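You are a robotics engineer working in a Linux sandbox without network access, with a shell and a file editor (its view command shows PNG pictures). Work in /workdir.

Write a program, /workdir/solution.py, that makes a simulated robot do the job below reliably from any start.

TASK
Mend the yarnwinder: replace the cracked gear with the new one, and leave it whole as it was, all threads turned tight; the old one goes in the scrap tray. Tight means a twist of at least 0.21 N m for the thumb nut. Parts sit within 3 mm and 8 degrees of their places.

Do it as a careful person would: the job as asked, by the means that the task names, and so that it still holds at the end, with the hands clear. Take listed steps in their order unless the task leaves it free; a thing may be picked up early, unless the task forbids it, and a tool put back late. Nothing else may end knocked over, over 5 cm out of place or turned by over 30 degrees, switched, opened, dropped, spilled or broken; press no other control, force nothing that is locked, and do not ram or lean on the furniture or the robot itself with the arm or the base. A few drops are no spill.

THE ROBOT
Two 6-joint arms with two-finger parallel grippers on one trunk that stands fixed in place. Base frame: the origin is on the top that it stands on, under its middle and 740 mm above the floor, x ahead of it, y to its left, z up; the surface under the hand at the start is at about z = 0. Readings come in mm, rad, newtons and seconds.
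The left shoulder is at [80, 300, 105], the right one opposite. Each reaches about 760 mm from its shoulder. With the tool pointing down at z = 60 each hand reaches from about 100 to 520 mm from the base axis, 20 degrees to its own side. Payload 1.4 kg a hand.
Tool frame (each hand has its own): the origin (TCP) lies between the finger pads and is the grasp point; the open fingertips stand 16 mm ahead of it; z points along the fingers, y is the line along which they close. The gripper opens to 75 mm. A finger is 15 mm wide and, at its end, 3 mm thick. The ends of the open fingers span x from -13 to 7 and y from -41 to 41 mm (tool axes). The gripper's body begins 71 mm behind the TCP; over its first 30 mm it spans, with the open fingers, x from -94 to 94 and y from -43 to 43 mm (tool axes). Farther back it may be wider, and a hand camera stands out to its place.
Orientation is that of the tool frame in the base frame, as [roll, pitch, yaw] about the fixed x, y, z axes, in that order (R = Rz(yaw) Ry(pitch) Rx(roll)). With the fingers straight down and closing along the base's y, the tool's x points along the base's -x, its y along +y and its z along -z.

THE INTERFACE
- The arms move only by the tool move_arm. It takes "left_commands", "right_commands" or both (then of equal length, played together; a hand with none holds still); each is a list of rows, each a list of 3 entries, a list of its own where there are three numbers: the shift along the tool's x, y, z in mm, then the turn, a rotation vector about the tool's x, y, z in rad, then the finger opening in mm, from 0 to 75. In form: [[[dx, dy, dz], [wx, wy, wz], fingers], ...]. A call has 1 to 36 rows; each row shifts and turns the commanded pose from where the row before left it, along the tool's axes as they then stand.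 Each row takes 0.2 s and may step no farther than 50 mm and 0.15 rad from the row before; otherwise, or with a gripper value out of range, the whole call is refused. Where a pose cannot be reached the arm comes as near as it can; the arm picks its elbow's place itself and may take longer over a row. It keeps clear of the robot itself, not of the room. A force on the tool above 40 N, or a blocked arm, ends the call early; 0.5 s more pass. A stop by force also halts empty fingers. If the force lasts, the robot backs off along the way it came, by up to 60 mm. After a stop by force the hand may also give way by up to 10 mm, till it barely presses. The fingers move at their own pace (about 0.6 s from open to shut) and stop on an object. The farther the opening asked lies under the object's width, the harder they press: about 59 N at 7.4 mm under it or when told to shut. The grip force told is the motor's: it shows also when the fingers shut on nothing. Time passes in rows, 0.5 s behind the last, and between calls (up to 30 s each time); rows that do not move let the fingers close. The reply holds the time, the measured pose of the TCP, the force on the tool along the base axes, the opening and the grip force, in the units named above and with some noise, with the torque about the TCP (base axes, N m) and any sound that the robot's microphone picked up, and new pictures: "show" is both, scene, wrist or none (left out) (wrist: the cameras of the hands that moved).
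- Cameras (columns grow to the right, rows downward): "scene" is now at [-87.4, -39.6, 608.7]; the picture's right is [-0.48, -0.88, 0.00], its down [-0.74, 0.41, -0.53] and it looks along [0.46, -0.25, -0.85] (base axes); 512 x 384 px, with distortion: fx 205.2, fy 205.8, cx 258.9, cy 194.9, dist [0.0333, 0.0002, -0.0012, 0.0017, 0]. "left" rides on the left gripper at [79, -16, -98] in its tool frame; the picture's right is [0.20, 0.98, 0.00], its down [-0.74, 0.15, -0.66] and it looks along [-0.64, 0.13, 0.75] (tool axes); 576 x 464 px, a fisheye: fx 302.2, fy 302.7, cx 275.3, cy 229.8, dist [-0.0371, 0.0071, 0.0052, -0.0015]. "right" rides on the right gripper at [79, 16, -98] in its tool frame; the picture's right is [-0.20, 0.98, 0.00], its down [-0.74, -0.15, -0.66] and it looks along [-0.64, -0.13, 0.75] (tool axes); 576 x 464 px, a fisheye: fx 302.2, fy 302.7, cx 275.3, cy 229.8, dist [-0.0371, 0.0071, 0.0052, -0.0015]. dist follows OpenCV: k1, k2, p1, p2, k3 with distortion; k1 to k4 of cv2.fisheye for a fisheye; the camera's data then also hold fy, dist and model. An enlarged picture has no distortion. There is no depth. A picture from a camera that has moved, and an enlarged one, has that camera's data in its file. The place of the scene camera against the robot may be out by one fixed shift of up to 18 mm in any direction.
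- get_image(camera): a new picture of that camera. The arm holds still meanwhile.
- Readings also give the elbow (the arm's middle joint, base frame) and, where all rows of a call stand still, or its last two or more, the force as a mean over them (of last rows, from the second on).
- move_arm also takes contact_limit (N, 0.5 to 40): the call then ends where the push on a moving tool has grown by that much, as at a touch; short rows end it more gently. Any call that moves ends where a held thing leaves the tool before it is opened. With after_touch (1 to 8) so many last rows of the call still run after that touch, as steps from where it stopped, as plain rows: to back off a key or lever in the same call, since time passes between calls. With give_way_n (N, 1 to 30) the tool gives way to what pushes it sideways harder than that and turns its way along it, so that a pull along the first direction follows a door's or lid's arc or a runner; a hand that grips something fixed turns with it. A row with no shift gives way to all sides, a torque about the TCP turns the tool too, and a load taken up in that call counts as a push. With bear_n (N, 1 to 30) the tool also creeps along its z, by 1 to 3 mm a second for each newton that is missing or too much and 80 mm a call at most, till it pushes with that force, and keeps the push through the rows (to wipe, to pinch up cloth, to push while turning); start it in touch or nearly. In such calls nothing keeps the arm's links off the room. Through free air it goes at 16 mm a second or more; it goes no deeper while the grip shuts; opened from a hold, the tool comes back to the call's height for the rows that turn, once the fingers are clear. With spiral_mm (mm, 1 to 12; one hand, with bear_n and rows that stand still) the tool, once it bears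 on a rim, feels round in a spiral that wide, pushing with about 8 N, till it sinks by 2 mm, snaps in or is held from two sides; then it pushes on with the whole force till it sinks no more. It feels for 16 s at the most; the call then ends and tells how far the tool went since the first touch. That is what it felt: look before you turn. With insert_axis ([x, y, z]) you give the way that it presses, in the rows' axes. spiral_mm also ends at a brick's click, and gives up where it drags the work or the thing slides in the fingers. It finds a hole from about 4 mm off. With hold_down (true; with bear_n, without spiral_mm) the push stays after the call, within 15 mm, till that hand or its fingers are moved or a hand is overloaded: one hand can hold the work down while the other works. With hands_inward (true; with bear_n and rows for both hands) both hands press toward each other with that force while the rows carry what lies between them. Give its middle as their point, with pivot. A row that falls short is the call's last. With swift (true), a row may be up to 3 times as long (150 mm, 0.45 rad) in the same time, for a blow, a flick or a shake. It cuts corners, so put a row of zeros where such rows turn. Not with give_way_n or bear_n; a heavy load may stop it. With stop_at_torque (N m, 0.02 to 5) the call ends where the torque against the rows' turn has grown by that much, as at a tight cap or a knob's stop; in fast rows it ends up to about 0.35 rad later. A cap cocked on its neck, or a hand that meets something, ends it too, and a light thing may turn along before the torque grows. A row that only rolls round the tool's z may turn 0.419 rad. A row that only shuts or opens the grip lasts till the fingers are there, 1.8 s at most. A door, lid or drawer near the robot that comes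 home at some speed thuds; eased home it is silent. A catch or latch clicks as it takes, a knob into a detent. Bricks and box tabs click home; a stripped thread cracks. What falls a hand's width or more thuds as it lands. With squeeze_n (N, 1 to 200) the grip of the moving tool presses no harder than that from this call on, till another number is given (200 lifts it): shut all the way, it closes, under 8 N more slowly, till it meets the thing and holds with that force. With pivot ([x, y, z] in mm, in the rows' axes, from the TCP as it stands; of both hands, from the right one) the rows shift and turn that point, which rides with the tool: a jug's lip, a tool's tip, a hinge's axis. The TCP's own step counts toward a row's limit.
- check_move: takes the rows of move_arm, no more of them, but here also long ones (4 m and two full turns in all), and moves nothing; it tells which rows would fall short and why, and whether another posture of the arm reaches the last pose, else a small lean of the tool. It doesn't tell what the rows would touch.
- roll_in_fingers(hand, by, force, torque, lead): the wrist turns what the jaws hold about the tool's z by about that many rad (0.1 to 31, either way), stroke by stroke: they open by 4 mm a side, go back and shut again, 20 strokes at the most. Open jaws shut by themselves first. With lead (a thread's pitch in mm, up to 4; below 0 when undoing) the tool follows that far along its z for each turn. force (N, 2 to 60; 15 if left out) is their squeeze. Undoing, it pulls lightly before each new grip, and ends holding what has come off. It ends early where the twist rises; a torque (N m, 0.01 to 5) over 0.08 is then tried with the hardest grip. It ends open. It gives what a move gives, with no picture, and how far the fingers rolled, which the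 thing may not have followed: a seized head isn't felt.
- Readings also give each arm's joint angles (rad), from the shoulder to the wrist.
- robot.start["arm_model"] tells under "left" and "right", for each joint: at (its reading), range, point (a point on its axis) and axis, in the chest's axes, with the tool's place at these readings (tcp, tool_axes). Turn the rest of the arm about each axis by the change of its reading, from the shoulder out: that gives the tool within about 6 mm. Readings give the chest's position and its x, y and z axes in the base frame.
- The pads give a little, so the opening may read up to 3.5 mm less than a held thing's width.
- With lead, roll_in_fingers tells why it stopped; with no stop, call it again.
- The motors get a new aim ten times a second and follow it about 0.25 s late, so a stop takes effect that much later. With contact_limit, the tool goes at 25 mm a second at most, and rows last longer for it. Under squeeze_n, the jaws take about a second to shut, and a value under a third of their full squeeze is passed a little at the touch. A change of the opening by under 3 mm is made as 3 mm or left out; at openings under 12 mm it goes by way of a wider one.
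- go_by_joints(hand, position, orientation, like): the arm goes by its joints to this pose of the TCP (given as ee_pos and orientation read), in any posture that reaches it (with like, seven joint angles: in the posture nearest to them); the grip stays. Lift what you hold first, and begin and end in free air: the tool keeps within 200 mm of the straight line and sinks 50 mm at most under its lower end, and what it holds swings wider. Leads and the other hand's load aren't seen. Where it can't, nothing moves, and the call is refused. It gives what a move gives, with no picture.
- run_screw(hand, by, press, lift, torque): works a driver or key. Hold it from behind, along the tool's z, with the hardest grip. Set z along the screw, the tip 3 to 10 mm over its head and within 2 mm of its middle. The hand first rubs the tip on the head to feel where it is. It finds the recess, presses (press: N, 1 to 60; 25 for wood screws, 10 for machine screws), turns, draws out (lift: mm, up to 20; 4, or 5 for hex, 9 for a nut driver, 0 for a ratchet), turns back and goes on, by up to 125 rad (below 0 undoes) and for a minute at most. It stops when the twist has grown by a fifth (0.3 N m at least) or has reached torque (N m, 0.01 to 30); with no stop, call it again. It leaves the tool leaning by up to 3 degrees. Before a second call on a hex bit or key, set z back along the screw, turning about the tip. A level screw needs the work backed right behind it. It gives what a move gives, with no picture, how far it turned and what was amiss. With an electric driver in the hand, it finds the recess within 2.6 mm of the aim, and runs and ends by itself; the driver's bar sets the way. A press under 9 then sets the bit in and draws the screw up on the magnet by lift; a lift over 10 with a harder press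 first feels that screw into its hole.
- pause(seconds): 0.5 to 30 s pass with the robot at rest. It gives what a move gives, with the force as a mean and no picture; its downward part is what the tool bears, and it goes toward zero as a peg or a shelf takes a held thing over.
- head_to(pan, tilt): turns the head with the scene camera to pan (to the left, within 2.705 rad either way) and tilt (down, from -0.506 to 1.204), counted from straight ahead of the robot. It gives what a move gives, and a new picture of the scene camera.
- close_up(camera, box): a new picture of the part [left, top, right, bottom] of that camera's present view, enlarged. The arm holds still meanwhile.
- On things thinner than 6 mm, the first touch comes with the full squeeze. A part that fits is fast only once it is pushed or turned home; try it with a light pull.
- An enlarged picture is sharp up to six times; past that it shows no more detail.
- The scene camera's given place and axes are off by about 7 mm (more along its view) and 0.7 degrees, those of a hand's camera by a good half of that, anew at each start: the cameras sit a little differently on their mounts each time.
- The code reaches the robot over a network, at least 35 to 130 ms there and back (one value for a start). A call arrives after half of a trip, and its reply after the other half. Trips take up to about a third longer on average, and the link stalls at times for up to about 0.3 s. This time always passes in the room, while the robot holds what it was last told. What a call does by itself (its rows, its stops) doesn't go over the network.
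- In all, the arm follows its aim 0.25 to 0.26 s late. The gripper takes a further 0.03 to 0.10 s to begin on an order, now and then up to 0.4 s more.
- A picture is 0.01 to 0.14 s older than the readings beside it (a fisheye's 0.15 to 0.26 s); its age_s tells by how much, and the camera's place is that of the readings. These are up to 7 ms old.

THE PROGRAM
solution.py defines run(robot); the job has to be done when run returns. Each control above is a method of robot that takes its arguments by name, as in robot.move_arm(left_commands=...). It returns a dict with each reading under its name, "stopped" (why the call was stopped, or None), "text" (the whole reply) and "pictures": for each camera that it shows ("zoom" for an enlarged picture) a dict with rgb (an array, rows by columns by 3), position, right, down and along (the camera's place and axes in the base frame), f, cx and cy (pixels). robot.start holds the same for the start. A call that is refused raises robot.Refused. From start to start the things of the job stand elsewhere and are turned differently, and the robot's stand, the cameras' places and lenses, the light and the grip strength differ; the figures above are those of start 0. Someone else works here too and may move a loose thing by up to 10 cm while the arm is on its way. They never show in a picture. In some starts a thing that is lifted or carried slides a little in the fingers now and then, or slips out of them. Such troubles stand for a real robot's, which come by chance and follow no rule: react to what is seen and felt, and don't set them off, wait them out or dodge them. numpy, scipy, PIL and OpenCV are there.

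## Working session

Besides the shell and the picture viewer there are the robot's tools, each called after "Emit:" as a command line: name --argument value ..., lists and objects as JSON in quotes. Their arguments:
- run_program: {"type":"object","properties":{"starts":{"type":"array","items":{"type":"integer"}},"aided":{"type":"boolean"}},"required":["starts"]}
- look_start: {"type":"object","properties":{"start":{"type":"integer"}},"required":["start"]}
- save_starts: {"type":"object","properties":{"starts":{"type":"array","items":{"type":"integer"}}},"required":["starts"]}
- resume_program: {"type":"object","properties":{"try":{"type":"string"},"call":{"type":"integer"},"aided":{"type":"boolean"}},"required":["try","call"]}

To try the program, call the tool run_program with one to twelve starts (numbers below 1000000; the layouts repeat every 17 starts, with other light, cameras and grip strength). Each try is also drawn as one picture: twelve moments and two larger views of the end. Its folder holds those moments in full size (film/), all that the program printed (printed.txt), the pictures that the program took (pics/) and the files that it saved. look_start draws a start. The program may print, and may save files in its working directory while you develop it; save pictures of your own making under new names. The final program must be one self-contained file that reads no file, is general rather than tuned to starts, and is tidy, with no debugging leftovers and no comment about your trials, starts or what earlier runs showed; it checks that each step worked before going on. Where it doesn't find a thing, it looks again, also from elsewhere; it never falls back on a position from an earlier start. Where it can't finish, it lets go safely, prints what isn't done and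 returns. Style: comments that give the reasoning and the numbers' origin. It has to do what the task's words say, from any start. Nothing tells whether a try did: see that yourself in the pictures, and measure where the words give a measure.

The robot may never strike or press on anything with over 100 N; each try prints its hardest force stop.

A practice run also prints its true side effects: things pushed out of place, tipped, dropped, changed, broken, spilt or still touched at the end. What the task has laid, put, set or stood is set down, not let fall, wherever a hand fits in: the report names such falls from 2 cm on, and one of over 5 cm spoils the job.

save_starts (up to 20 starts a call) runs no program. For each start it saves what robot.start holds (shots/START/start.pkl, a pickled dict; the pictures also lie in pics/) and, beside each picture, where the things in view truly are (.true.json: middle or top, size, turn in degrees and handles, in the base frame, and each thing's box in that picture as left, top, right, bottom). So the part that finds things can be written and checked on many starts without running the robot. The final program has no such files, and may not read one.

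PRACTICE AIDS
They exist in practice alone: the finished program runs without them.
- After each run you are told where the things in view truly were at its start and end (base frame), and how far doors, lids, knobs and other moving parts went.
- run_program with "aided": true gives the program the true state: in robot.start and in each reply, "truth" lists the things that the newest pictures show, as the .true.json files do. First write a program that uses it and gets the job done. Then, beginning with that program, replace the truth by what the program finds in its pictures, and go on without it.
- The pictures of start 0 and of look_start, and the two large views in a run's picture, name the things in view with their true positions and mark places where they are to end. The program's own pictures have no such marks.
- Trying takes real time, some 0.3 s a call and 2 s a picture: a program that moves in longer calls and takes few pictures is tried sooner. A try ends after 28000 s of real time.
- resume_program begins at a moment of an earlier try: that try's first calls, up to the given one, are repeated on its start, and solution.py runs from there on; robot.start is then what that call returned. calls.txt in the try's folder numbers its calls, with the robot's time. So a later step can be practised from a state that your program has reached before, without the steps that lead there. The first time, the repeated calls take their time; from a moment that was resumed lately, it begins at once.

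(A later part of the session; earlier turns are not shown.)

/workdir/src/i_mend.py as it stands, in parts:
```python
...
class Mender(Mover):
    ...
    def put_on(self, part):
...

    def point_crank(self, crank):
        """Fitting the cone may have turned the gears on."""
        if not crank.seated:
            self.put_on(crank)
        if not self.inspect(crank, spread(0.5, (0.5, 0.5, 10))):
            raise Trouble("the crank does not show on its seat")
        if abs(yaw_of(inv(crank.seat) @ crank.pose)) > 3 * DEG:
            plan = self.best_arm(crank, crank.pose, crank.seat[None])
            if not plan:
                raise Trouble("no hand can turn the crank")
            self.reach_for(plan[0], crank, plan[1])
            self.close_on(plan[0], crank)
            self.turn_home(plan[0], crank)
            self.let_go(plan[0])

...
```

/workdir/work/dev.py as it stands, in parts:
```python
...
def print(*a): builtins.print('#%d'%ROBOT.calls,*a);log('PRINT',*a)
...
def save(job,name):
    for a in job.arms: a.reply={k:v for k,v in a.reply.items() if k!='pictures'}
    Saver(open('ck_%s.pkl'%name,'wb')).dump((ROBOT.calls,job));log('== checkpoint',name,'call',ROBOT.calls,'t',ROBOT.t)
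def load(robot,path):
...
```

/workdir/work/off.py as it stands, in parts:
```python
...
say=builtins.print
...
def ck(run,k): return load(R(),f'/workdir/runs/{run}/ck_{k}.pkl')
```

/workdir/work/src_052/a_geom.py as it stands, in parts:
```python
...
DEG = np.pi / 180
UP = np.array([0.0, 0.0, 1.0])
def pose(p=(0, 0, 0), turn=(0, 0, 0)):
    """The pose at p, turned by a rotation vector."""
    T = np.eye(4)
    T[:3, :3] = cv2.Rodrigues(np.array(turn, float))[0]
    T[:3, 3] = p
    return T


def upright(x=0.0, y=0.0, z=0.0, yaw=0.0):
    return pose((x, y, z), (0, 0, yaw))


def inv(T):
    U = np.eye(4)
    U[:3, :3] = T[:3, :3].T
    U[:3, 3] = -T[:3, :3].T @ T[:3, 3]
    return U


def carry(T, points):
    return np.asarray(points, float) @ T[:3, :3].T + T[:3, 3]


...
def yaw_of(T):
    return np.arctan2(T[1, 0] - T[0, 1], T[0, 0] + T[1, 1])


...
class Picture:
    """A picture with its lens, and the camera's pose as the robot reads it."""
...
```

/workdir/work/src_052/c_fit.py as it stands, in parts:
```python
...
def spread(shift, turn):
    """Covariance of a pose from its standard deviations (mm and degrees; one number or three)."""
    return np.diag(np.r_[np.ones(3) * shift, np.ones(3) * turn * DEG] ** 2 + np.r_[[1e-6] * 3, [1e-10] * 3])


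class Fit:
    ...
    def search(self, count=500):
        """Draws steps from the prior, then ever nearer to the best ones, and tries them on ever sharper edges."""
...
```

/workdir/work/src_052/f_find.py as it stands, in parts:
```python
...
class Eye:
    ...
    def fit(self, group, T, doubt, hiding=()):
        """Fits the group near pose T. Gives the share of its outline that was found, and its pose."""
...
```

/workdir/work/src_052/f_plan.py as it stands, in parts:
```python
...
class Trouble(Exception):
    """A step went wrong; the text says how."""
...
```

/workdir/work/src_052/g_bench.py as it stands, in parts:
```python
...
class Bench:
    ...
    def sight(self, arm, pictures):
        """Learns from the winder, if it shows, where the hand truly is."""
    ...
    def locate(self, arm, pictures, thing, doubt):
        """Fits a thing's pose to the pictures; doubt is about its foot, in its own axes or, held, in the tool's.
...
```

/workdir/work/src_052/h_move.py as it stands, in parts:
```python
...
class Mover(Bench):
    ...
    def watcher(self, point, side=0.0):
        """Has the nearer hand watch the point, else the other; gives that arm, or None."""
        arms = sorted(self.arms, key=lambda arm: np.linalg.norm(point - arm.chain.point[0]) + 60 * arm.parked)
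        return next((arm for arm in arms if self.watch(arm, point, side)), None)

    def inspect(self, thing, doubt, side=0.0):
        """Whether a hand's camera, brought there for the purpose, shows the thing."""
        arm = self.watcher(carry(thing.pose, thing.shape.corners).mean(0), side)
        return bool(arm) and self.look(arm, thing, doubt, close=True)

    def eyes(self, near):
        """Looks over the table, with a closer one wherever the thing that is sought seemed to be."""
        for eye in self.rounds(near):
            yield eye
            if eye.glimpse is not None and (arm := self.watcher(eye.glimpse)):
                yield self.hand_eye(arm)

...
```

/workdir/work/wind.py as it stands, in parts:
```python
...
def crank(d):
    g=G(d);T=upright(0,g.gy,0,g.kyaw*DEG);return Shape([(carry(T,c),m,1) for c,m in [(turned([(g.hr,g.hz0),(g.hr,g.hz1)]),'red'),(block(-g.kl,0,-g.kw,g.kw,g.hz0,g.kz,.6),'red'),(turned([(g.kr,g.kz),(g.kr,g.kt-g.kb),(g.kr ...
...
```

```bash
cd /workdir; sed -n '/===== 16 put_on crank/,/===== 19/p' runs/055_start214/log.txt | grep -v "fit[0-9]" | cut -c1-170 | head -120; sed -n '851,$p' runs/055_start214/log.txt | cut -c1-170 | head -30
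```

```text
===== 16 put_on crank
   travel     #827 t1445 r [ 201.5 -465.2  155.1] yaw -49 lean 10 r-c [ 0.5  0.8 -0.   0.2 -0.1  0.3] F [-2.  3. -3.] Mz 0.01 w 40.3
   travel     #828 t1450 l [78.2 98.2 66.9] yaw -29 lean 10 r-c [-0.8  0.6  0.1  0.  -0.1 -0. ] F [0. 0. 2.] Mz 0.04 w 74.6
      #829 crank at [79.8 93.7  0.1] est-true [-1.6  0.6 -0.6] yaw 0.6/0 tilt 0.5/0
      #832 crank at [78.8 94.4  0.7] est-true [-2.5  1.4  0.1] yaw 0.6/0 tilt 0.7/0
   reach_for  #836 t1458 l [77.6 94.5 18.8] yaw -29 lean 10 r-c [ 0.7 -2.8  0.6 -0.4 -0.  -0.1] F [-0. -3.  5.] Mz -0.04 w 46.2
   close_on   #837 t1460 l [77.2 97.1 18.8] yaw -30 lean 10 r-c [ 0.3 -0.2  0.6 -0.1  0.1 -0.3] F [ 0. -2.  3.] Mz 0.0 w 29.0
      #840 crank at [78.4 95.3 39.8] est-true [-2.   0.8  0.1] yaw 1.9/2 tilt 0.5/1
   lift       #840 t1463 l [78.  95.8 58.2] yaw -30 lean 10 r-c [ 1.1 -1.6 -1.3 -0.7 -0.  -0.3] F [ 0. -0. -3.] Mz -0.01 w 29.0
   travel     #841 t1467 l [226.3 -79.3 124. ] yaw -32 lean 11 r-c [ 0.3 -1.6  0.7 -0.3  0.1 -0.3] F [-1.  6. -3.] Mz -0.07 w 29.0
      #843 crank at [224.7 -80.4 106.6] est-true [ 0.2  0.1 -0. ] yaw -1.2/-1 tilt 1.1/1
      #849 crank at [225.  -76.6 100. ] est-true [0.4 0.2 0.2] yaw -0.3/0 tilt 0.3/0
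   aim        #853 t1477 l [225.4 -76.  114.9] yaw -31 lean 11 r-c [-2.9  1.7 -3.4  0.7  0.5 -0.1] F [ 3. -7.  2.] Mz -0.04 w 29.0
   touch      #854 t1479 l [226.5 -75.6  98.4] yaw -31 lean 11 r-c [0. 0. 0. 0. 0. 0.] F [-2.  8. -3.] Mz -0.01 w 29.0
         above seat 10.6 est-true [-0.1  1.  -1.3] yaw 0.1/0 tilt 0.5/1
   bear       #855 t1483 l [224.7 -74.9  86.3] yaw -32 lean 10 r-c [0. 0. 0. 0. 0. 0.] F [ 3. -6.  5.] Mz -0.1 w 29.0
         above seat -1.5 est-true [-0.9  0.9 -1.3] yaw -0.6/-1 tilt 0.5/1
   bear       #856 t1485 l [224.6 -75.   86. ] yaw -32 lean 10 r-c [0. 0. 0. 0. 0. 0.] F [ 3. -5.  7.] Mz -0.1 w 29.0
         above seat -1.8 est-true [-1.   0.9 -1.6] yaw -0.5/0 tilt 0.4/1
      #859 crank at [225.6 -75.1  70.3] est-true [ 0.1  0.8 -0.4] yaw -0.4/0 tilt 0.4/1
   turn_home  #859 t1486 l [225.7 -75.2  87.9] yaw -32 lean 10 r-c [ 0.  -0.1 -1.  -0.1  0.1 -0. ] F [-0.  1.  0.] Mz -0.05 w 29.0
      #863 crank at [225.8 -75.5  71.3] est-true [0.  0.2 0.5] yaw -5.8/-5 tilt 3.4/5
== checkpoint 16 call 863 t 1490.1
===== 17 put_on axle cap
   travel     #871 t1496 l [222.3  73.3  59.2] yaw -10 lean 10 r-c [-1.2  0.4  0.2  0.2  0.1  0.1] F [-0. -0.  2.] Mz 0.01 w 74.9
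      #872 axle cap at [227.6  72.2  -0.4] est-true [ 0.7  1.  -1.1] yaw -30.1/-30 tilt 0.1/0
      #875 axle cap at [228.   72.3  -0.4] est-true [ 1.1  1.1 -1.1] yaw -30.1/-30 tilt 0.1/0
   reach_for  #876 t1500 l [226.8  73.4  19.1] yaw -9 lean 10 r-c [0.2 0.3 0.3 0.  0.  0.2] F [-0. -1.  2.] Mz 0.04 w 39.3
   close_on   #877 t1502 l [227.3  72.9  18.7] yaw -10 lean 10 r-c [ 0.7 -0.2  0.  -0.3 -0.1  0.1] F [-1.  0.  1.] Mz 0.05 w 20.5
      #880 axle cap at [229.5  71.9  38. ] est-true [ 0.6  0.6 -0.7] yaw -30.1/-30 tilt 0.2/0
   lift       #880 t1505 l [228.6  71.7  57. ] yaw -10 lean 10 r-c [ 1.  -2.  -3.1 -0.2 -0.1 -0.1] F [ 1.  0. -3.] Mz 0.04 w 20.5
   travel     #881 t1509 l [225.6 -76.6 123.7] yaw -39 lean 11 r-c [ 0.1 -0.5  0.3 -0.3 -0.3  0.1] F [-2.  5. -2.] Mz 0.05 w 20.5
      #883 axle cap at [228.1 -76.8 104.6] est-true [ 1.9  0.1 -1.1] yaw -59.6/-60 tilt 1.1/1
      #888 axle cap at [225.8 -76.5 100.4] est-true [ 1.7  0.2 -1.3] yaw -60.1/-60 tilt 0.1/0
   aim        #892 t1517 l [226. -75. 115.] yaw -39 lean 10 r-c [-0.9  2.9 -1.6  1.1  0.2 -0.6] F [ 1. -0.  0.] Mz 0.01 w 20.5
   touch      #893 t1519 l [227.4 -76.1 109.9] yaw -39 lean 10 r-c [0. 0. 0. 0. 0. 0.] F [-0.  0. -2.] Mz 0.0 w 20.5
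         above seat 5.8 est-true [ 2.2  0.2 -0.9] yaw -59.7/-60 tilt 0.3/0
      [894 move_arm] heard: snap
   force before [-0.4  0.2 -2. ]
   send       #894 t1522 l [225.3 -74.5  97.4] yaw -40 lean 11 r-c [ -2.1   1.5 -12.4  -0.8  -0.4  -0.2] F [ 0.  1. 20.] Mz 0.02 w 20.5
   bear       #894 t1522 l [225.3 -74.5  97.4] yaw -40 lean 11 r-c [0. 0. 0. 0. 0. 0.] F [ 0.  1. 20.] Mz 0.02 w 20.5
         above seat -6.7 est-true [ 0.2  0.7 -7.4] yaw -59.9/-60 tilt 1.0/0
   force before [ 0.44  0.52 19.98]
   send       #895 t1524 l [226.5 -75.5 100.3] yaw -39 lean 11 r-c [ 1.2 -1.1 -2.8  0.1  0.1  0.1] F [-1.  4. 20.] Mz 0.05 w 20.5
   force before [-1.26  4.26 19.94]
   send       #896 t1525 l [225.9 -76.2 101.2] yaw -40 lean 11 r-c [ 0.6 -1.8 -7.5  0.4  0.1 -0. ] F [-1.  7. 10.] Mz -0.06 w 20.5
   force before [-0.88  6.7  10.12]
   send       #897 t1527 l [226.3 -75.9 101.5] yaw -39 lean 11 r-c [ 1.1 -1.6 -9.6  0.6  0.3  0.1] F [-2.  6.  7.] Mz 0.02 w 20.5
   force before [-2.17  6.41  7.15]
   send       #898 t1528 l [226.3 -76.  102. ] yaw -39 lean 11 r-c [  1.1  -1.7 -10.5   0.6   0.3   0.1] F [-3.  7.  3.] Mz 0.04 w 20.5
      #902 axle cap at [226.3 -75.6  85.7] est-true [ 0.2  0.2 -0. ] yaw -59.9/-61 tilt 0.2/0
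== checkpoint 17 call 902 t 1531.4
===== 18 put_on yarn cone
   travel     #910 t1539 l [196.4 463.8 151.4] yaw 51 lean 9 r-c [-1.6 -1.4 -1.6 -0.   0.4  0.3] F [-1. -3. -3.] Mz 0.05 w 74.6
   travel     #911 t1543 r [ 233.3 -348.3  109.4] yaw 30 lean 10 r-c [-0.6 -1.   0.4 -0.1  0.1 -0.1] F [ 2. -1.  2.] Mz -0.03 w 74.9
      #912 yarn cone at [ 236.4 -344.8    0.8] est-true [-0.9 -1.1 -0. ] yaw 0.6/0 tilt 0.3/0
      #915 yarn cone at [ 237.7 -344.9    0.7] est-true [ 0.4 -1.1 -0.2] yaw 0.6/0 tilt 0.4/0
   reach_for  #919 t1551 r [ 236.5 -345.8   41. ] yaw 31 lean 10 r-c [-0.4  0.2 -2.2  0.1  0.2  0. ] F [-2.  0. -3.] Mz 0.02 w 53.1
   close_on   #920 t1553 r [ 236.7 -346.1   41.2] yaw 31 lean 10 r-c [-0.2 -0.1 -2.   0.1  0.2 -0.1] F [-0. -0. -1.] Mz 0.01 w 37.3
      #923 yarn cone at [ 240.6 -345.5   44.1] est-true [ 0.1 -0.7  0.2] yaw 1.0/0 tilt 0.2/1
   lift       #923 t1556 r [ 238.5 -346.4   84. ] yaw 30 lean 10 r-c [ 2.3 -0.3 -1.1 -0.  -0.4 -0.1] F [-0. -0. -3.] Mz -0.01 w 37.3
   travel     #924 t1562 r [ 223.6 -175.6  132.8] yaw 29 lean 10 r-c [-0.2 -0.6 -0.5 -0.   0.  -0.2] F [-3. -1. -3.] Mz -0.03 w 37.3
      #926 yarn cone at [ 224.8 -174.3   92.8] est-true [ 1.7  0.6 -1. ] yaw 0.7/-2 tilt 0.3/1
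      #930 yarn cone at [ 226.5 -173.3   89.9] est-true [ 1.5 -0.5  0. ] yaw 2.2/-2 tilt 0.3/1
   aim        #934 t1569 r [ 223.8 -174.4  126. ] yaw 30 lean 10 r-c [ 0.8  0.4 -0.4 -0.2  0.1 -0.1] F [1. 1. 2.] Mz -0.03 w 37.3
   touch      #935 t1571 r [ 224.2 -173.9  109.8] yaw 30 lean 11 r-c [0. 0. 0. 0. 0. 0.] F [-2. -2.  0.] Mz -0.01 w 37.3
         above seat 0.1 est-true [ 0.8 -0.2  0.2] yaw 2.4/-1 tilt 0.3/1
   bear       #936 t1572 r [ 224.  -174.2  109.4] yaw 30 lean 11 r-c [0. 0. 0. 0. 0. 0.] F [-1.  0.  7.] Mz 0.02 w 37.3
         above seat -0.4 est-true [ 0.6  0.5 -0.2] yaw 2.3/-1 tilt 0.3/1
      #941 yarn cone at [ 226.3 -172.6   70.1] est-true [0.3 0.1 0.3] yaw 2.4/-2 tilt 0.3/0
== checkpoint 18 call 941 t 1577.1
===== 19 point_crank crank
PRINT Setback: the crank does not show on its seat.
   TROUBLE    #960 t1591 r [ 131.5 -164.6  191.4] yaw 57 lean 30 r-c [ 0.  -0.1 -0.1 -0.  -0.1 -0.1] F [0. 1. 3.] Mz 0.03 w 74.9
== checkpoint t960 call 960 t 1591.1
   travel     #963 t1594 r [ 131.5 -164.1  191.7] yaw 57 lean 30 r-c [-0.   0.  -0.2  0.1 -0.1 -0. ] F [1. 1. 2.] Mz -0.01 w 74.9
      fit356 BASE+BAR q0.86 len475 [-0.2 -0.1  0.2  0.  -0.   0. ]
      fit357 CRANK q0.81 len157 [  0.7  -0.1   0.3   0.   -0.3 -40.4]
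      #965 crank at [226.5 -75.6  70.3] est-true [-0.2 -0.8  0.5] yaw -46.1/-47 tilt 0.3/2
   travel     #966 t1600 r [226.8 -76.  138.6] yaw -16 lean 11 r-c [ 0.7 -0.4  0.7 -0.1 -0.1  0. ] F [1. 2. 2.] Mz 0.03 w 74.9
      fit358 BASE+BAR q0.95 len317 [ 0.4 -0.5 -0.5  0.1 -0.1 -0.1]
      fit359 CRANK q0.73 len61 [-0.2 -0.2 -0.1 -0.2 -0.2 -0.9]
      #967 crank at [226.3 -75.5  70.2] est-true [-0.2 -0.5  0.3] yaw -47.1/-47 tilt 0.4/2
      fit360 BASE+BAR q0.92 len390 [-0.6  0.5  0.  -0.1  0.1  0.1]
      fit361 CRANK q0.81 len136 [-0.3  0.2 -0.1 -0.1 -0.1 -0.2]
      #970 crank at [226.2 -75.2  70.1] est-true [-0.3 -0.1  0.2] yaw -47.3/-47 tilt 0.6/2
   reach_for  #972 t1605 r [224.7 -73.8  87.7] yaw -17 lean 10 r-c [ 0.4  0.8 -0.2  0.2 -0.1 -0.1] F [1. 0. 2.] Mz 0.02 w 46.9
   close_on   #973 t1608 r [224.6 -74.3  86.4] yaw -17 lean 10 r-c [ 0.3  0.4 -1.5  0.2 -0.  -0.1] F [ 0. -0.  0.] Mz 0.0 w 29.0
      fit362 BASE+BAR q0.86 len330 [-0.7  0.7 -0.1 -0.1  0.1  0.1]
      fit363 CRANK q0.81 len127 [ 0.3 -0.3 -0.   0.5 -0.5 -0. ]
      #975 crank at [226.6 -75.7  70.1] est-true [ 0.  -0.3 -0. ] yaw -47.5/-47 tilt 1.2/2
      fit364 BASE+BAR q0.90 len328 [ 0.9  0.1  0.1  0.1 -0.3  0. ]
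      fit365 CRANK q0.84 len124 [ 0.1  0.1 -0.1 -0.4 -0.1  0.1]
      #978 crank at [226.  -75.5  70.5] est-true [ 0.6  0.2 -0.1] yaw -1.5/-1 tilt 1.7/1
   turn_home  #978 t1611 r [225.1 -75.5  86.7] yaw 29 lean 8 r-c [-3.5  0.2 -1.2 -0.1  0.8 -1.2] F [-4. -5. -2.] Mz -0.11 w 29.0
== checkpoint 19 call 980 t 1615.3
PRINT The yarnwinder is mended.
   travel     #983 t1624 r [ 198.6 -468.2  154.2] yaw -51 lean 10 r-c [-0.7 -0.4 -0.4 -0.1  0.1 -0.2] F [-2.  2. -2.] Mz -0.08 w 74.9
== checkpoint end call 983 t 1623.9
   travel     #985 t1633 r [222.9  -3.8 117.2] yaw 76 lean 13 r-c [-0.7  1.3  1.5  0.3  0.1  0.2] F [-2. -5. -2.] Mz 0.02 w 40.9
      fit366 BASE+BAR q0.96 len207 [-0.5 -0.3  0.2 -0.1 -0.1  0.1]
      fit367 BASE+BAR q0.92 len164 [ 0.4  0.  -0.5  0.   0.  -0.1]
```

```bash
cd /workdir; python3 - <<'EOF'
import glob,re
A=[];B=[];C=[]
for f in sorted(glob.glob('runs/0[345]*_start*/log.txt')):
    t=open(f).read()
    for pat,L in ((r'===== \d+ take_off crank',A),(r'===== \d+ point_crank',B)):
        m=re.search(pat,t)
        if m:
            k=re.search(r'crank (NOT )?at .* yaw (\S+)/(\S+) tilt',t[m.end():m.end()+3000])
            if k: L.append((int(k.group(3)),bool(k.group(1)),f[5:-8]))
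print(len(A),sorted(a[0] for a in A));print([a for a in A if a[1] or abs(a[0])>5])
print(len(B),sorted(a[0] for a in B));print([a for a in B if a[1] or abs(a[0])>8])
EOF
grep -h "Setback" runs/04[2-6]_start*/printed.txt runs/05*_start*/printed.txt | sed 's/^#[0-9]* //' | sed -E 's/the (left nut|right nut|crank|axle cap|yarn cone|bridge bar|double gear|new gear|cracked gear)/X/' | sort | uniq -c | sort -rn
```

```text
60 [-6, 0, 0, 0, 0, 0, 0, 0, 0, 0, 0, 0, 0, 0, 0, 0, 0, 0, 0, 0, 0, 0, 0, 0, 0, 0, 0, 0, 0, 0, 0, 0, 0, 0, 0, 0, 0, 0, 0, 0, 0, 0, 0, 0, 0, 0, 0, 0, 0, 0, 0, 0, 0, 0, 0, 0, 0, 0, 0, 0]
[(-6, False, '034_start56')]
56 [-47, -15, -11, -10, -10, -8, -7, -6, -6, -6, -6, -5, -5, -5, -4, -4, -4, -3, -3, -3, -2, -2, -2, -2, -2, -2, -2, -1, -1, -1, -1, -1, 0, 0, 0, 0, 0, 0, 1, 1, 1, 1, 1, 2, 3, 3, 3, 4, 5, 5, 5, 5, 6, 6, 7, 11]
[(-11, False, '034_start60'), (-15, False, '040_start68'), (-10, False, '040_start70'), (11, False, '042_start83'), (-10, False, '043_start87'), (-47, True, '055_start214')]
     14 Setback: X slipped out of the fingers.
      9 Setback: X is not where it was.
      8 Setback: something has been moved.
      6 Setback: X could not be stood up in one go.
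      4 Setback: X does not show on its seat.
      3 Setback: X does not sit on its seat.
      3 Setback: X cannot be brought to its place as it is held.
      2 Setback: the scrap tray is not where it was.
      1 Setback: there is no clear way for the right hand.
      1 Setback: the right arm did not get there: out of reach.
      1 Setback: the left arm did not get there: out of reach.
      1 Setback: X is nowhere to be seen.
      1 Setback: X is not on its stud.
      1 Setback: X is not between the fingers.
      1 Setback: X had to be drawn into the open.
      1 Setback: X does not go down to its seat.
```

```bash
cd /workdir; cat src/c_fit.py; cat work/off.py; ls runs/055_start214/fit_03[45]*
```

```text
# ---------------------------------------------------------------- fitting shapes to pictures

BLURS = (1.3, 2.0, 3.0, 4.5, 7.0)


def spread(shift, turn):
    """Covariance of a pose from its standard deviations (mm and degrees; one number or three)."""
    return np.diag(np.r_[np.ones(3) * shift, np.ones(3) * turn * DEG] ** 2 + np.r_[[1e-6] * 3, [1e-10] * 3])


class Fit:
    """Moves a rigid group of things until its outline lies on the edges in pictures from one viewpoint.

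    group and others are lists of (shape, pose in the camera's frame). The unknown is a step about the
    frame `about` (in the camera's frame too) whose prior has the covariance `doubt`.
    """

    def __init__(self, pictures, group, others, about, doubt):
        self.pictures, self.group, self.others = pictures, group, others
        self.about, self.doubt = about, doubt
        self.step = np.zeros(6)
        self.information, self.pull = np.zeros((6, 6)), np.zeros(6)
        self.quality, self.length = 0.0, 0.0

    def motion(self, step=None):
        step = self.step if step is None else step
        return self.about @ pose(step[:3], step[3:]) @ inv(self.about)

    def outlines(self, picture, most):
        things = [(shape, self.motion() @ T) for shape, T in self.group] + self.others
        lines = [(Outline(picture, things, k, most), T) for k, (_, T) in enumerate(self.group)]
        return [(line, T) for line, T in lines if len(line.point) > 1]

    def search(self, count=500):
        """Draws steps from the prior, then ever nearer to the best ones, and tries them on ever sharper edges."""
        rng = np.random.default_rng(0)
        root = np.linalg.cholesky(self.doubt)
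        steps, width = 1.2 * rng.standard_normal((2 * count, 6)) @ root.T, 1.0
        steps[0] = 0
        while True:
            lines = self.outlines(self.pictures[0], 120 // len(self.group) + 40)
            if not lines:
                return self
            weight = sum(line.weight.sum() for line, _ in lines)
            # How far, in pixels, this round's steps scatter the edges.
            squares = sum(line.weight @ line.shift(self.motion() @ T, self.motion(self.step + d) @ T) ** 2
                          for line, T in lines for d in root.T)
            scatter = width * np.sqrt(squares / weight)
            blur = BLURS[min(np.searchsorted(BLURS, scatter / 4), len(BLURS) - 1)]
            motions = self.about @ poses_of(steps) @ inv(self.about)
            score = sum(line.agreement(motions @ T, blur, self.motion() @ T) for line, T in lines) / weight
            best = steps[np.argsort(0.003 * (np.linalg.solve(root, steps.T) ** 2).sum(0) - score)[:count // 25]]
            self.step = best[0]
            if scatter < 2.5:
                return self
            width *= 0.45
            draws = width * rng.standard_normal((25 * len(best), 6)) @ root.T
            steps = np.vstack([best, np.repeat(best, 25, 0) + draws])

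    def refine(self, reaches=(7, 5, 4, 3, 3)):
        """Robust least squares; reaches are the search ranges in pixels of the first picture."""
        prior = np.linalg.inv(self.doubt)
        for reach in reaches:
            lines = []
            for picture in self.pictures:
                wide = reach * max(1.0, picture.f[0] / self.pictures[0].f[0]) ** 0.75
                for line, T in self.outlines(picture, 500):
                    line.match(self.motion() @ T, wide)
                    lines.append((line, T, wide))
            if not lines:
                self.quality = self.length = 0.0
                return self
            scale = np.concatenate([line.scale for line, _, _ in lines])
            weight = np.concatenate([line.weight for line, _, _ in lines])
            found = np.concatenate([line.found for line, _, _ in lines])
            outward = np.concatenate([line.outward for line, _, _ in lines])
            outlier = np.concatenate([np.full(len(line.scale), wide / 2.5) for line, _, wide in lines])
            # An edge is good to 0.4 px and the model to 0.2 mm; errors are alike over some five points.
            variance = 5 * (0.4 ** 2 + (0.2 * scale) ** 2)

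            def misfit(step):
                motion = self.motion(step)
                return np.concatenate([line.misfit(motion @ T) for line, T, _ in lines])

            for _ in range(3):
                r = misfit(self.step)
                J = np.array([(misfit(self.step + d) - r) / d.sum() for d in np.diag([1e-2] * 3 + [1e-4] * 3)])
                w = weight * found / variance / (1 + (r / outlier) ** 2) ** 2
                # Blur and the model also make a whole outline some 0.3 mm too wide or narrow, which tells nothing.
                swell = 0.3 * scale * outward
                Jw = J * w - np.outer(J @ (w * swell), w * swell) / (1 + w @ swell ** 2)
                self.information = Jw @ J.T
                self.pull = self.information @ self.step - Jw @ r
                self.step = np.linalg.solve(self.information + prior, self.pull)
            good = weight * found * (np.abs(misfit(self.step)) < np.maximum(1.2, 0.7 * scale))
            self.length, self.quality = good.sum(), good.sum() / weight.sum()
        return self

    def surprise(self):
        """The step's size in standard deviations of the prior."""
        return np.sqrt(self.step @ np.linalg.solve(self.doubt, self.step))
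"""offline helper: exec current src + dev harness, load checkpoints"""
import sys,glob,time,os
os.chdir('/workdir')
for _f in sorted(glob.glob('/workdir/src/[a-w]_*.py'))+['/workdir/work/dev.py']: exec(compile(open(_f).read(),_f,'exec'))
say=builtins.print
class R: Refused=Exception;start={}
def ck(run,k): return load(R(),f'/workdir/runs/{run}/ck_{k}.pkl')ls: cannot access 'runs/055_start214/fit_03[45]*': No such file or directory
```

```bash
cd /workdir; cat > /tmp/e.py <<'EOF'
p='/workdir/src/i_mend.py'
s=open(p).read()
a=s.index('    def point_crank(self, crank):')
b=s.index('        if abs(yaw_of(inv(crank.seat) @ crank.pose)) > 3 * DEG:')
s=s[:a]+'''    def find_turned(self, arm, part):
        """Whether the hand's camera shows a seated part, however it is turned about its axle."""
        pictures, was, fits = self.pictures(arm, part), part.pose, []
        self.sight(arm, pictures)
        for turn in range(0, 360, 20):
            part.pose = was @ upright(yaw=turn * DEG)
            fits.append((self.locate(arm, pictures, part, spread(0.5, (0.5, 0.5, 10))), part.pose))
        quality, part.pose = max(fits, key=lambda fit: fit[0])
        return quality > 0

    def point_crank(self, crank):
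        """The gears run lightly, so fitting the cap and the cone may have turned the crank."""
        if not crank.seated:
            self.put_on(crank)
        watchers = (self.watcher(carry(crank.seat, 20 * UP), side) for side in (0, 0.8, -0.8))
        if not any(arm and self.find_turned(arm, crank) for arm in watchers):
            raise Trouble("the crank does not show on its seat")
'''+s[b:]
open(p,'w').write(s)
EOF
python3 /tmp/e.py; grep -n "inspect" src/*.py; ls runs/055_start214/pics | tail -40 | tr '\n' ' '; sed -n 938,966p runs/055_start214/calls.txt | tr '\n' ';'; grep -n "class Picture" -A32 src/a_geom.py
```

```text
src/h_move.py:157:    def inspect(self, thing, doubt, side=0.0):
955_zoom.json 955_zoom.png 956_zoom.json 956_zoom.png 957_zoom.json 957_zoom.png 960_right.json 960_right.png 962_right.json 962_right.png 963_zoom.json 963_zoom.png 970_right.json 970_right.png 971_zoom.json 971_zoom.png 973_right.json 973_right.png 974_zoom.json 974_zoom.png 977_right.json 977_right.png 978_zoom.json 978_zoom.png 988_right.json 988_right.png 989_zoom.json 989_zoom.png 990_scene.json 990_scene.png 992_right.json 992_right.png 993_zoom.json 993_zoom.png 995_scene.json 995_scene.png 997_right.json 997_right.png 998_zoom.json 998_zoom.png 938 1574.9 s move_arm;939 1577.1 s move_arm;940 1577.2 s get_image;941 1577.3 s close_up;942 1577.6 s get_image;943 1581.4 s move_arm;944 1581.5 s get_image;945 1581.6 s close_up;946 1583.2 s move_arm;947 1583.2 s get_image;948 1584.7 s move_arm;949 1584.8 s get_image;950 1584.9 s close_up;951 1586.4 s move_arm;952 1586.5 s get_image;953 1587.9 s move_arm;954 1588.0 s get_image;955 1588.1 s close_up;956 1589.6 s move_arm;957 1589.7 s get_image;958 1591.1 s move_arm;959 1591.2 s get_image;960 1591.4 s close_up;961 1592.9 s move_arm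;962 1593.0 s get_image;963 1594.4 s move_arm;964 1594.5 s get_image;965 1594.6 s close_up;966 1599.7 s move_arm;105:class Picture:
106-    """A picture with its lens, and the camera's pose as the robot reads it."""
107-
108-    def __init__(self, data):
109-        self.rgb = np.asarray(data["rgb"], np.float32)
110-        self.size = np.array(self.rgb.shape[1::-1])
111-        self.f = np.array([data["f"], data.get("fy", data["f"])])
112-        self.centre = np.array([data["cx"], data["cy"]])
113-        self.model = data.get("model")
114-        self.dist = np.array(data.get("dist", np.zeros(5)), float)
115-        u, _, v = np.linalg.svd(np.array([data["right"], data["down"], data["along"]], float).T)
116-        self.read = pose(data["position"])
117-        self.read[:3, :3] = u @ v
118-        self.blurred = {}
119-
120-    def project(self, P):
121-        """Pixels of points in the camera's frame."""
122-        k = self.dist
123-        if self.model == "fisheye":
124-            r = np.maximum(np.hypot(P[..., 0], P[..., 1]), 1e-9)
125-            a = np.minimum(np.arctan2(r, P[..., 2]), 1.3)
126-            a2 = a * a
127-            xy = P[..., :2] * (a * (1 + a2 * (k[0] + a2 * (k[1] + a2 * (k[2] + a2 * k[3])))) / r)[..., None]
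128-        else:
129-            xy = P[..., :2] / np.maximum(P[..., 2:], 1e-3)
130-            if self.model:
131-                x, y = xy[..., 0], xy[..., 1]
132-                r2 = x * x + y * y
133-                g = 1 + r2 * (k[0] + r2 * (k[1] + r2 * k[4]))
134-                xy = np.stack([x * g + 2 * k[2] * x * y + k[3] * (r2 + 2 * x * x),
135-                               y * g + k[2] * (r2 + 2 * y * y) + 2 * k[3] * x * y], -1)
136-        return xy * self.f + self.centre
137-
```

```bash
cd /workdir; cat > /tmp/e.py <<'EOF'
p='/workdir/src/h_move.py'
s=open(p).read()
a=s.index('    def inspect(self, thing, doubt, side=0.0):')
b=s.index('    def eyes(self, near):')
open(p,'w').write(s[:a]+s[b:])
EOF
python3 /tmp/e.py; cat > /tmp/t.py <<'EOF'
exec(open('/workdir/work/off.py').read())
from PIL import Image
KEEP=False
def pic(f):
    d=json.load(open(f));d['rgb']=np.array(Image.open(f[:-4]+'png').convert('RGB'));return Picture(d)
def pair(run,arm):
    fs=sorted(glob.glob(f'runs/{run}/pics/*_{arm.side}.json'),key=lambda f:int(f.split('/')[-1].split('_')[0]))
    cam=arm.read@arm.mount
    c=[f for f in fs if os.path.exists(f.rsplit('/',1)[0]+'/%d_zoom.json'%(int(f.split('/')[-1].split('_')[0])+1))]
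    want=(arm.read@np.r_[79,16 if arm.side=='right' else -16,-98,1])[:3]
    f=min(c,key=lambda f:np.linalg.norm(np.array(json.load(open(f))['position'])-want))
    return f,[pic(f),pic(f.rsplit('/',1)[0]+'/%d_zoom.json'%(int(f.split('/')[-1].split('_')[0])+1))]
for k in ('t945','t950','t955','t960'):
    for extra in (0,107,193):
        job=ck('055_start214',k);arm=job.arms[0];crank=job.parts['crank'];f,P=pair('055_start214',arm)
        job.pictures=lambda a,t:P;crank.pose=crank.pose@upright(yaw=extra*DEG);Q=[]
        loc=job.locate
        def l(*a): r=loc(*a);Q.append((round(r,2),round(yaw_of(crank.pose)/DEG)));return r
        job.locate=l;t=time.time();r=job.find_turned(arm,crank)
        say(k,f[-16:],extra,r,'yaw %.1f'%(yaw_of(crank.pose)/DEG),'%.1fs'%(time.time()-t),[q for q in Q if q[0]])
EOF
OMP_NUM_THREADS=1 python3 /tmp/t.py
```

```text
t945 s/992_right.json 0 True yaw -46.7 1.9s [(np.float64(0.82), -47), (np.float64(0.82), -47), (np.float64(0.83), -47), (np.float64(0.82), -47)]
t945 s/992_right.json 107 True yaw -46.5 1.9s [(np.float64(0.82), -47), (np.float64(0.82), -47), (np.float64(0.82), -47), (np.float64(0.83), -46)]
t945 s/992_right.json 193 True yaw -46.6 1.8s [(np.float64(0.82), -47), (np.float64(0.82), -47), (np.float64(0.82), -47), (np.float64(0.83), -47), (np.float64(0.83), -46)]
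t950 s/997_right.json 0 True yaw -46.3 1.8s [(np.float64(0.78), -47), (np.float64(0.78), -47), (np.float64(0.78), -46), (np.float64(0.79), -46)]
t950 s/997_right.json 107 True yaw -46.4 1.7s [(np.float64(0.78), -47), (np.float64(0.78), -47), (np.float64(0.79), -46), (np.float64(0.79), -46)]
t950 s/997_right.json 193 True yaw -46.4 1.7s [(np.float64(0.78), -47), (np.float64(0.78), -47), (np.float64(0.79), -47), (np.float64(0.79), -46), (np.float64(0.79), -46)]
t955 /1002_right.json 0 True yaw -46.8 1.8s [(np.float64(0.81), -47), (np.float64(0.81), -47), (np.float64(0.81), -47), (np.float64(0.81), -46)]
t955 /1002_right.json 107 True yaw -46.9 1.8s [(np.float64(0.81), -47), (np.float64(0.81), -47), (np.float64(0.81), -46), (np.float64(0.81), -46)]
t955 /1002_right.json 193 True yaw -46.9 1.8s [(np.float64(0.81), -47), (np.float64(0.81), -47), (np.float64(0.81), -46), (np.float64(0.81), -46)]
t960 /1002_right.json 0 True yaw -46.9 1.8s [(np.float64(0.79), -46), (np.float64(0.8), -47), (np.float64(0.8), -47), (np.float64(0.8), -47), (np.float64(0.79), -46)]
t960 /1002_right.json 107 True yaw -46.9 1.7s [(np.float64(0.8), -47), (np.float64(0.8), -47), (np.float64(0.79), -47), (np.float64(0.79), -46)]
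t960 /1002_right.json 193 True yaw -46.9 1.8s [(np.float64(0.8), -47), (np.float64(0.8), -47), (np.float64(0.8), -47), (np.float64(0.79), -47), (np.float64(0.79), -46)]
```

```bash
cd /workdir; python3 - <<'EOF'
import glob
from PIL import Image,ImageDraw
fs=sorted(glob.glob('runs/055_start214/pics/*_left.png')+glob.glob('runs/055_start214/pics/*_right.png'),key=lambda f:int(f.split('/')[-1].split('_')[0]))
fs=[f for f in fs if 900<=int(f.split('/')[-1].split('_')[0])<=992]
print([f.split('/')[-1] for f in fs])
W=Image.new('RGB',(5*320,4*258))
for k,f in enumerate(fs[:20]):
    im=Image.open(f).convert('RGB').resize((320,258));ImageDraw.Draw(im).text((4,4),f.split('/')[-1],fill=(255,255,0));W.paste(im,(k%5*320,k//5*258))
W.save('/tmp/m.png')
EOF
```

```text
['906_left.png', '910_left.png', '920_left.png', '922_left.png', '927_left.png', '930_left.png', '935_left.png', '949_left.png', '960_right.png', '962_right.png', '970_right.png', '973_right.png', '977_right.png', '988_right.png', '992_right.png']
```

View /tmp/m.png

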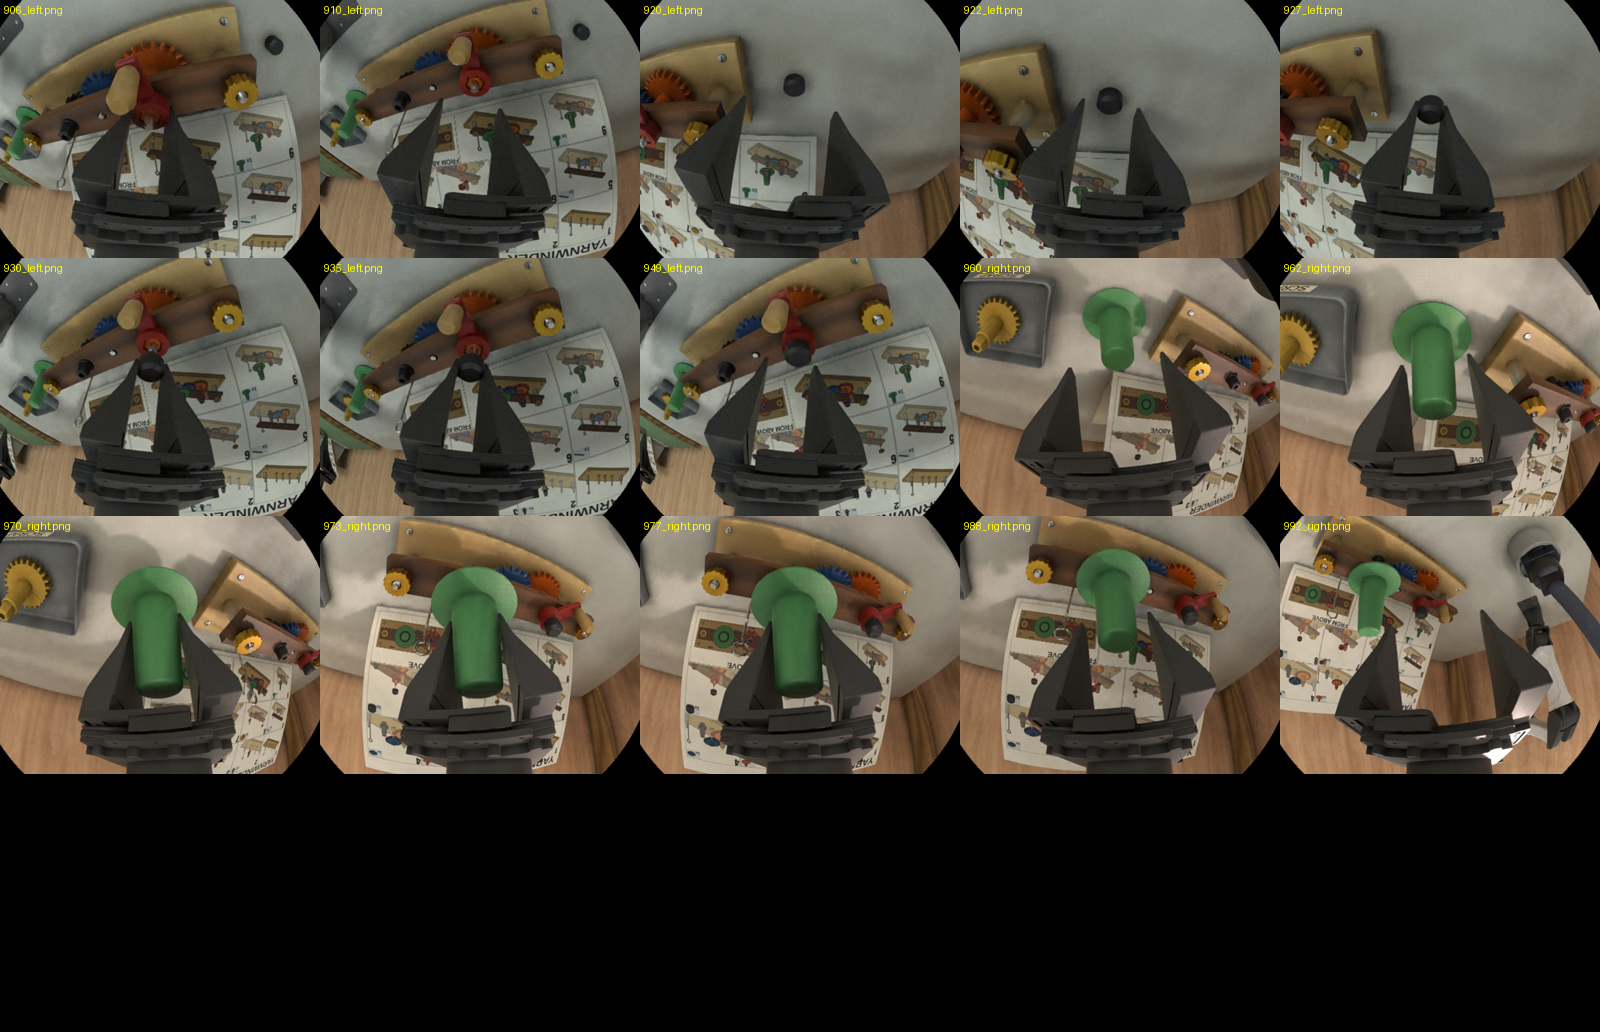

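```bash
cd /workdir; ls runs/055_start214/pics | grep "^9[4-7].*png" | tr '\n' ' '; python3 - <<'EOF'
import glob
from PIL import Image,ImageDraw
d='runs/055_start214/pics/'
fs=[f for f in sorted(glob.glob(d+'9[4-9]?_scene.png'))]
W=Image.new('RGB',(4*400,2*300))
k=0
for f in fs[:4]:
    im=Image.open(f).convert('RGB').crop((150,110,310,230)).resize((400,300),Image.LANCZOS);ImageDraw.Draw(im).text((4,4),f.split('/')[-1],fill=(255,255,0));W.paste(im,(k%4*400,0));k+=1
for k,f in enumerate(['960_right','962_right','970_right','973_right']):
    im=Image.open(d+f+'.png').convert('RGB').crop((376,120,576,320)).resize((300,300),Image.LANCZOS);ImageDraw.Draw(im).text((4,4),f,fill=(255,255,0));W.paste(im,(k*400,300))
W.save('/tmp/m.png')
EOF
sed -n '/===== 18 put_on yarn/,/#912/p' runs/055_start214/log.txt | cut -c1-150; sed -n 902,912p runs/055_start214/calls.txt | tr '\n' ';'
```

```text
949_left.png 950_zoom.png 951_scene.png 952_zoom.png 953_zoom.png 954_zoom.png 955_zoom.png 956_zoom.png 957_zoom.png 960_right.png 962_right.png 963_zoom.png 970_right.png 971_zoom.png 973_right.png 974_zoom.png 977_right.png 978_zoom.png ===== 18 put_on yarn cone
      fit330 TRAY q0.24 len68 [ 18.7  19.1   0.1  -0.    0.3 -15. ]
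      fit331 TRAY q0.22 len69 [  9.3  11.4   0.1  -0.    0.2 -15.1]
      fit332 TRAY q0.23 len71 [12.   7.2  0.2 -0.2  0.1 14.6]
      fit333 TRAY q0.24 len74 [23.3  3.2  0.2 -0.1  0.1 14.6]
      fit334 TRAY q0.23 len36 [ 34.7 -37.   -0.6  -0.3  -0.1  -6.2]
      fit335 TRAY q0.18 len39 [48.  -8.4 -0.2 -0.   0.2 -7.3]
   travel     #910 t1539 l [196.4 463.8 151.4] yaw 51 lean 9 r-c [-1.6 -1.4 -1.6 -0.   0.4  0.3] F [-1. -3. -3.] Mz 0.05 w 74.6
   travel     #911 t1543 r [ 233.3 -348.3  109.4] yaw 30 lean 10 r-c [-0.6 -1.   0.4 -0.1  0.1 -0.1] F [ 2. -1.  2.] Mz -0.03 w 74.9
      fit336 BASE+BAR q0.86 len321 [ 0.3  0.6 -0.  -0.   0.   0.4]
      fit337 CONE q0.98 len127 [ 0.2  0.2  0.8 -0.1  0.3 -0. ]
      #912 yarn cone at [ 236.4 -344.8    0.8] est-true [-0.9 -1.1 -0. ] yaw 0.6/0 tilt 0.3/0
902 1531.5 s close_up;903 1531.9 s get_image;904 1532.1 s close_up;905 1532.3 s close_up;906 1532.5 s close_up;907 1532.7 s close_up;908 1532.8 s close_up;909 1533.0 s close_up;910 1538.9 s move_arm;911 1543.0 s move_arm;912 1543.0 s get_image;
```

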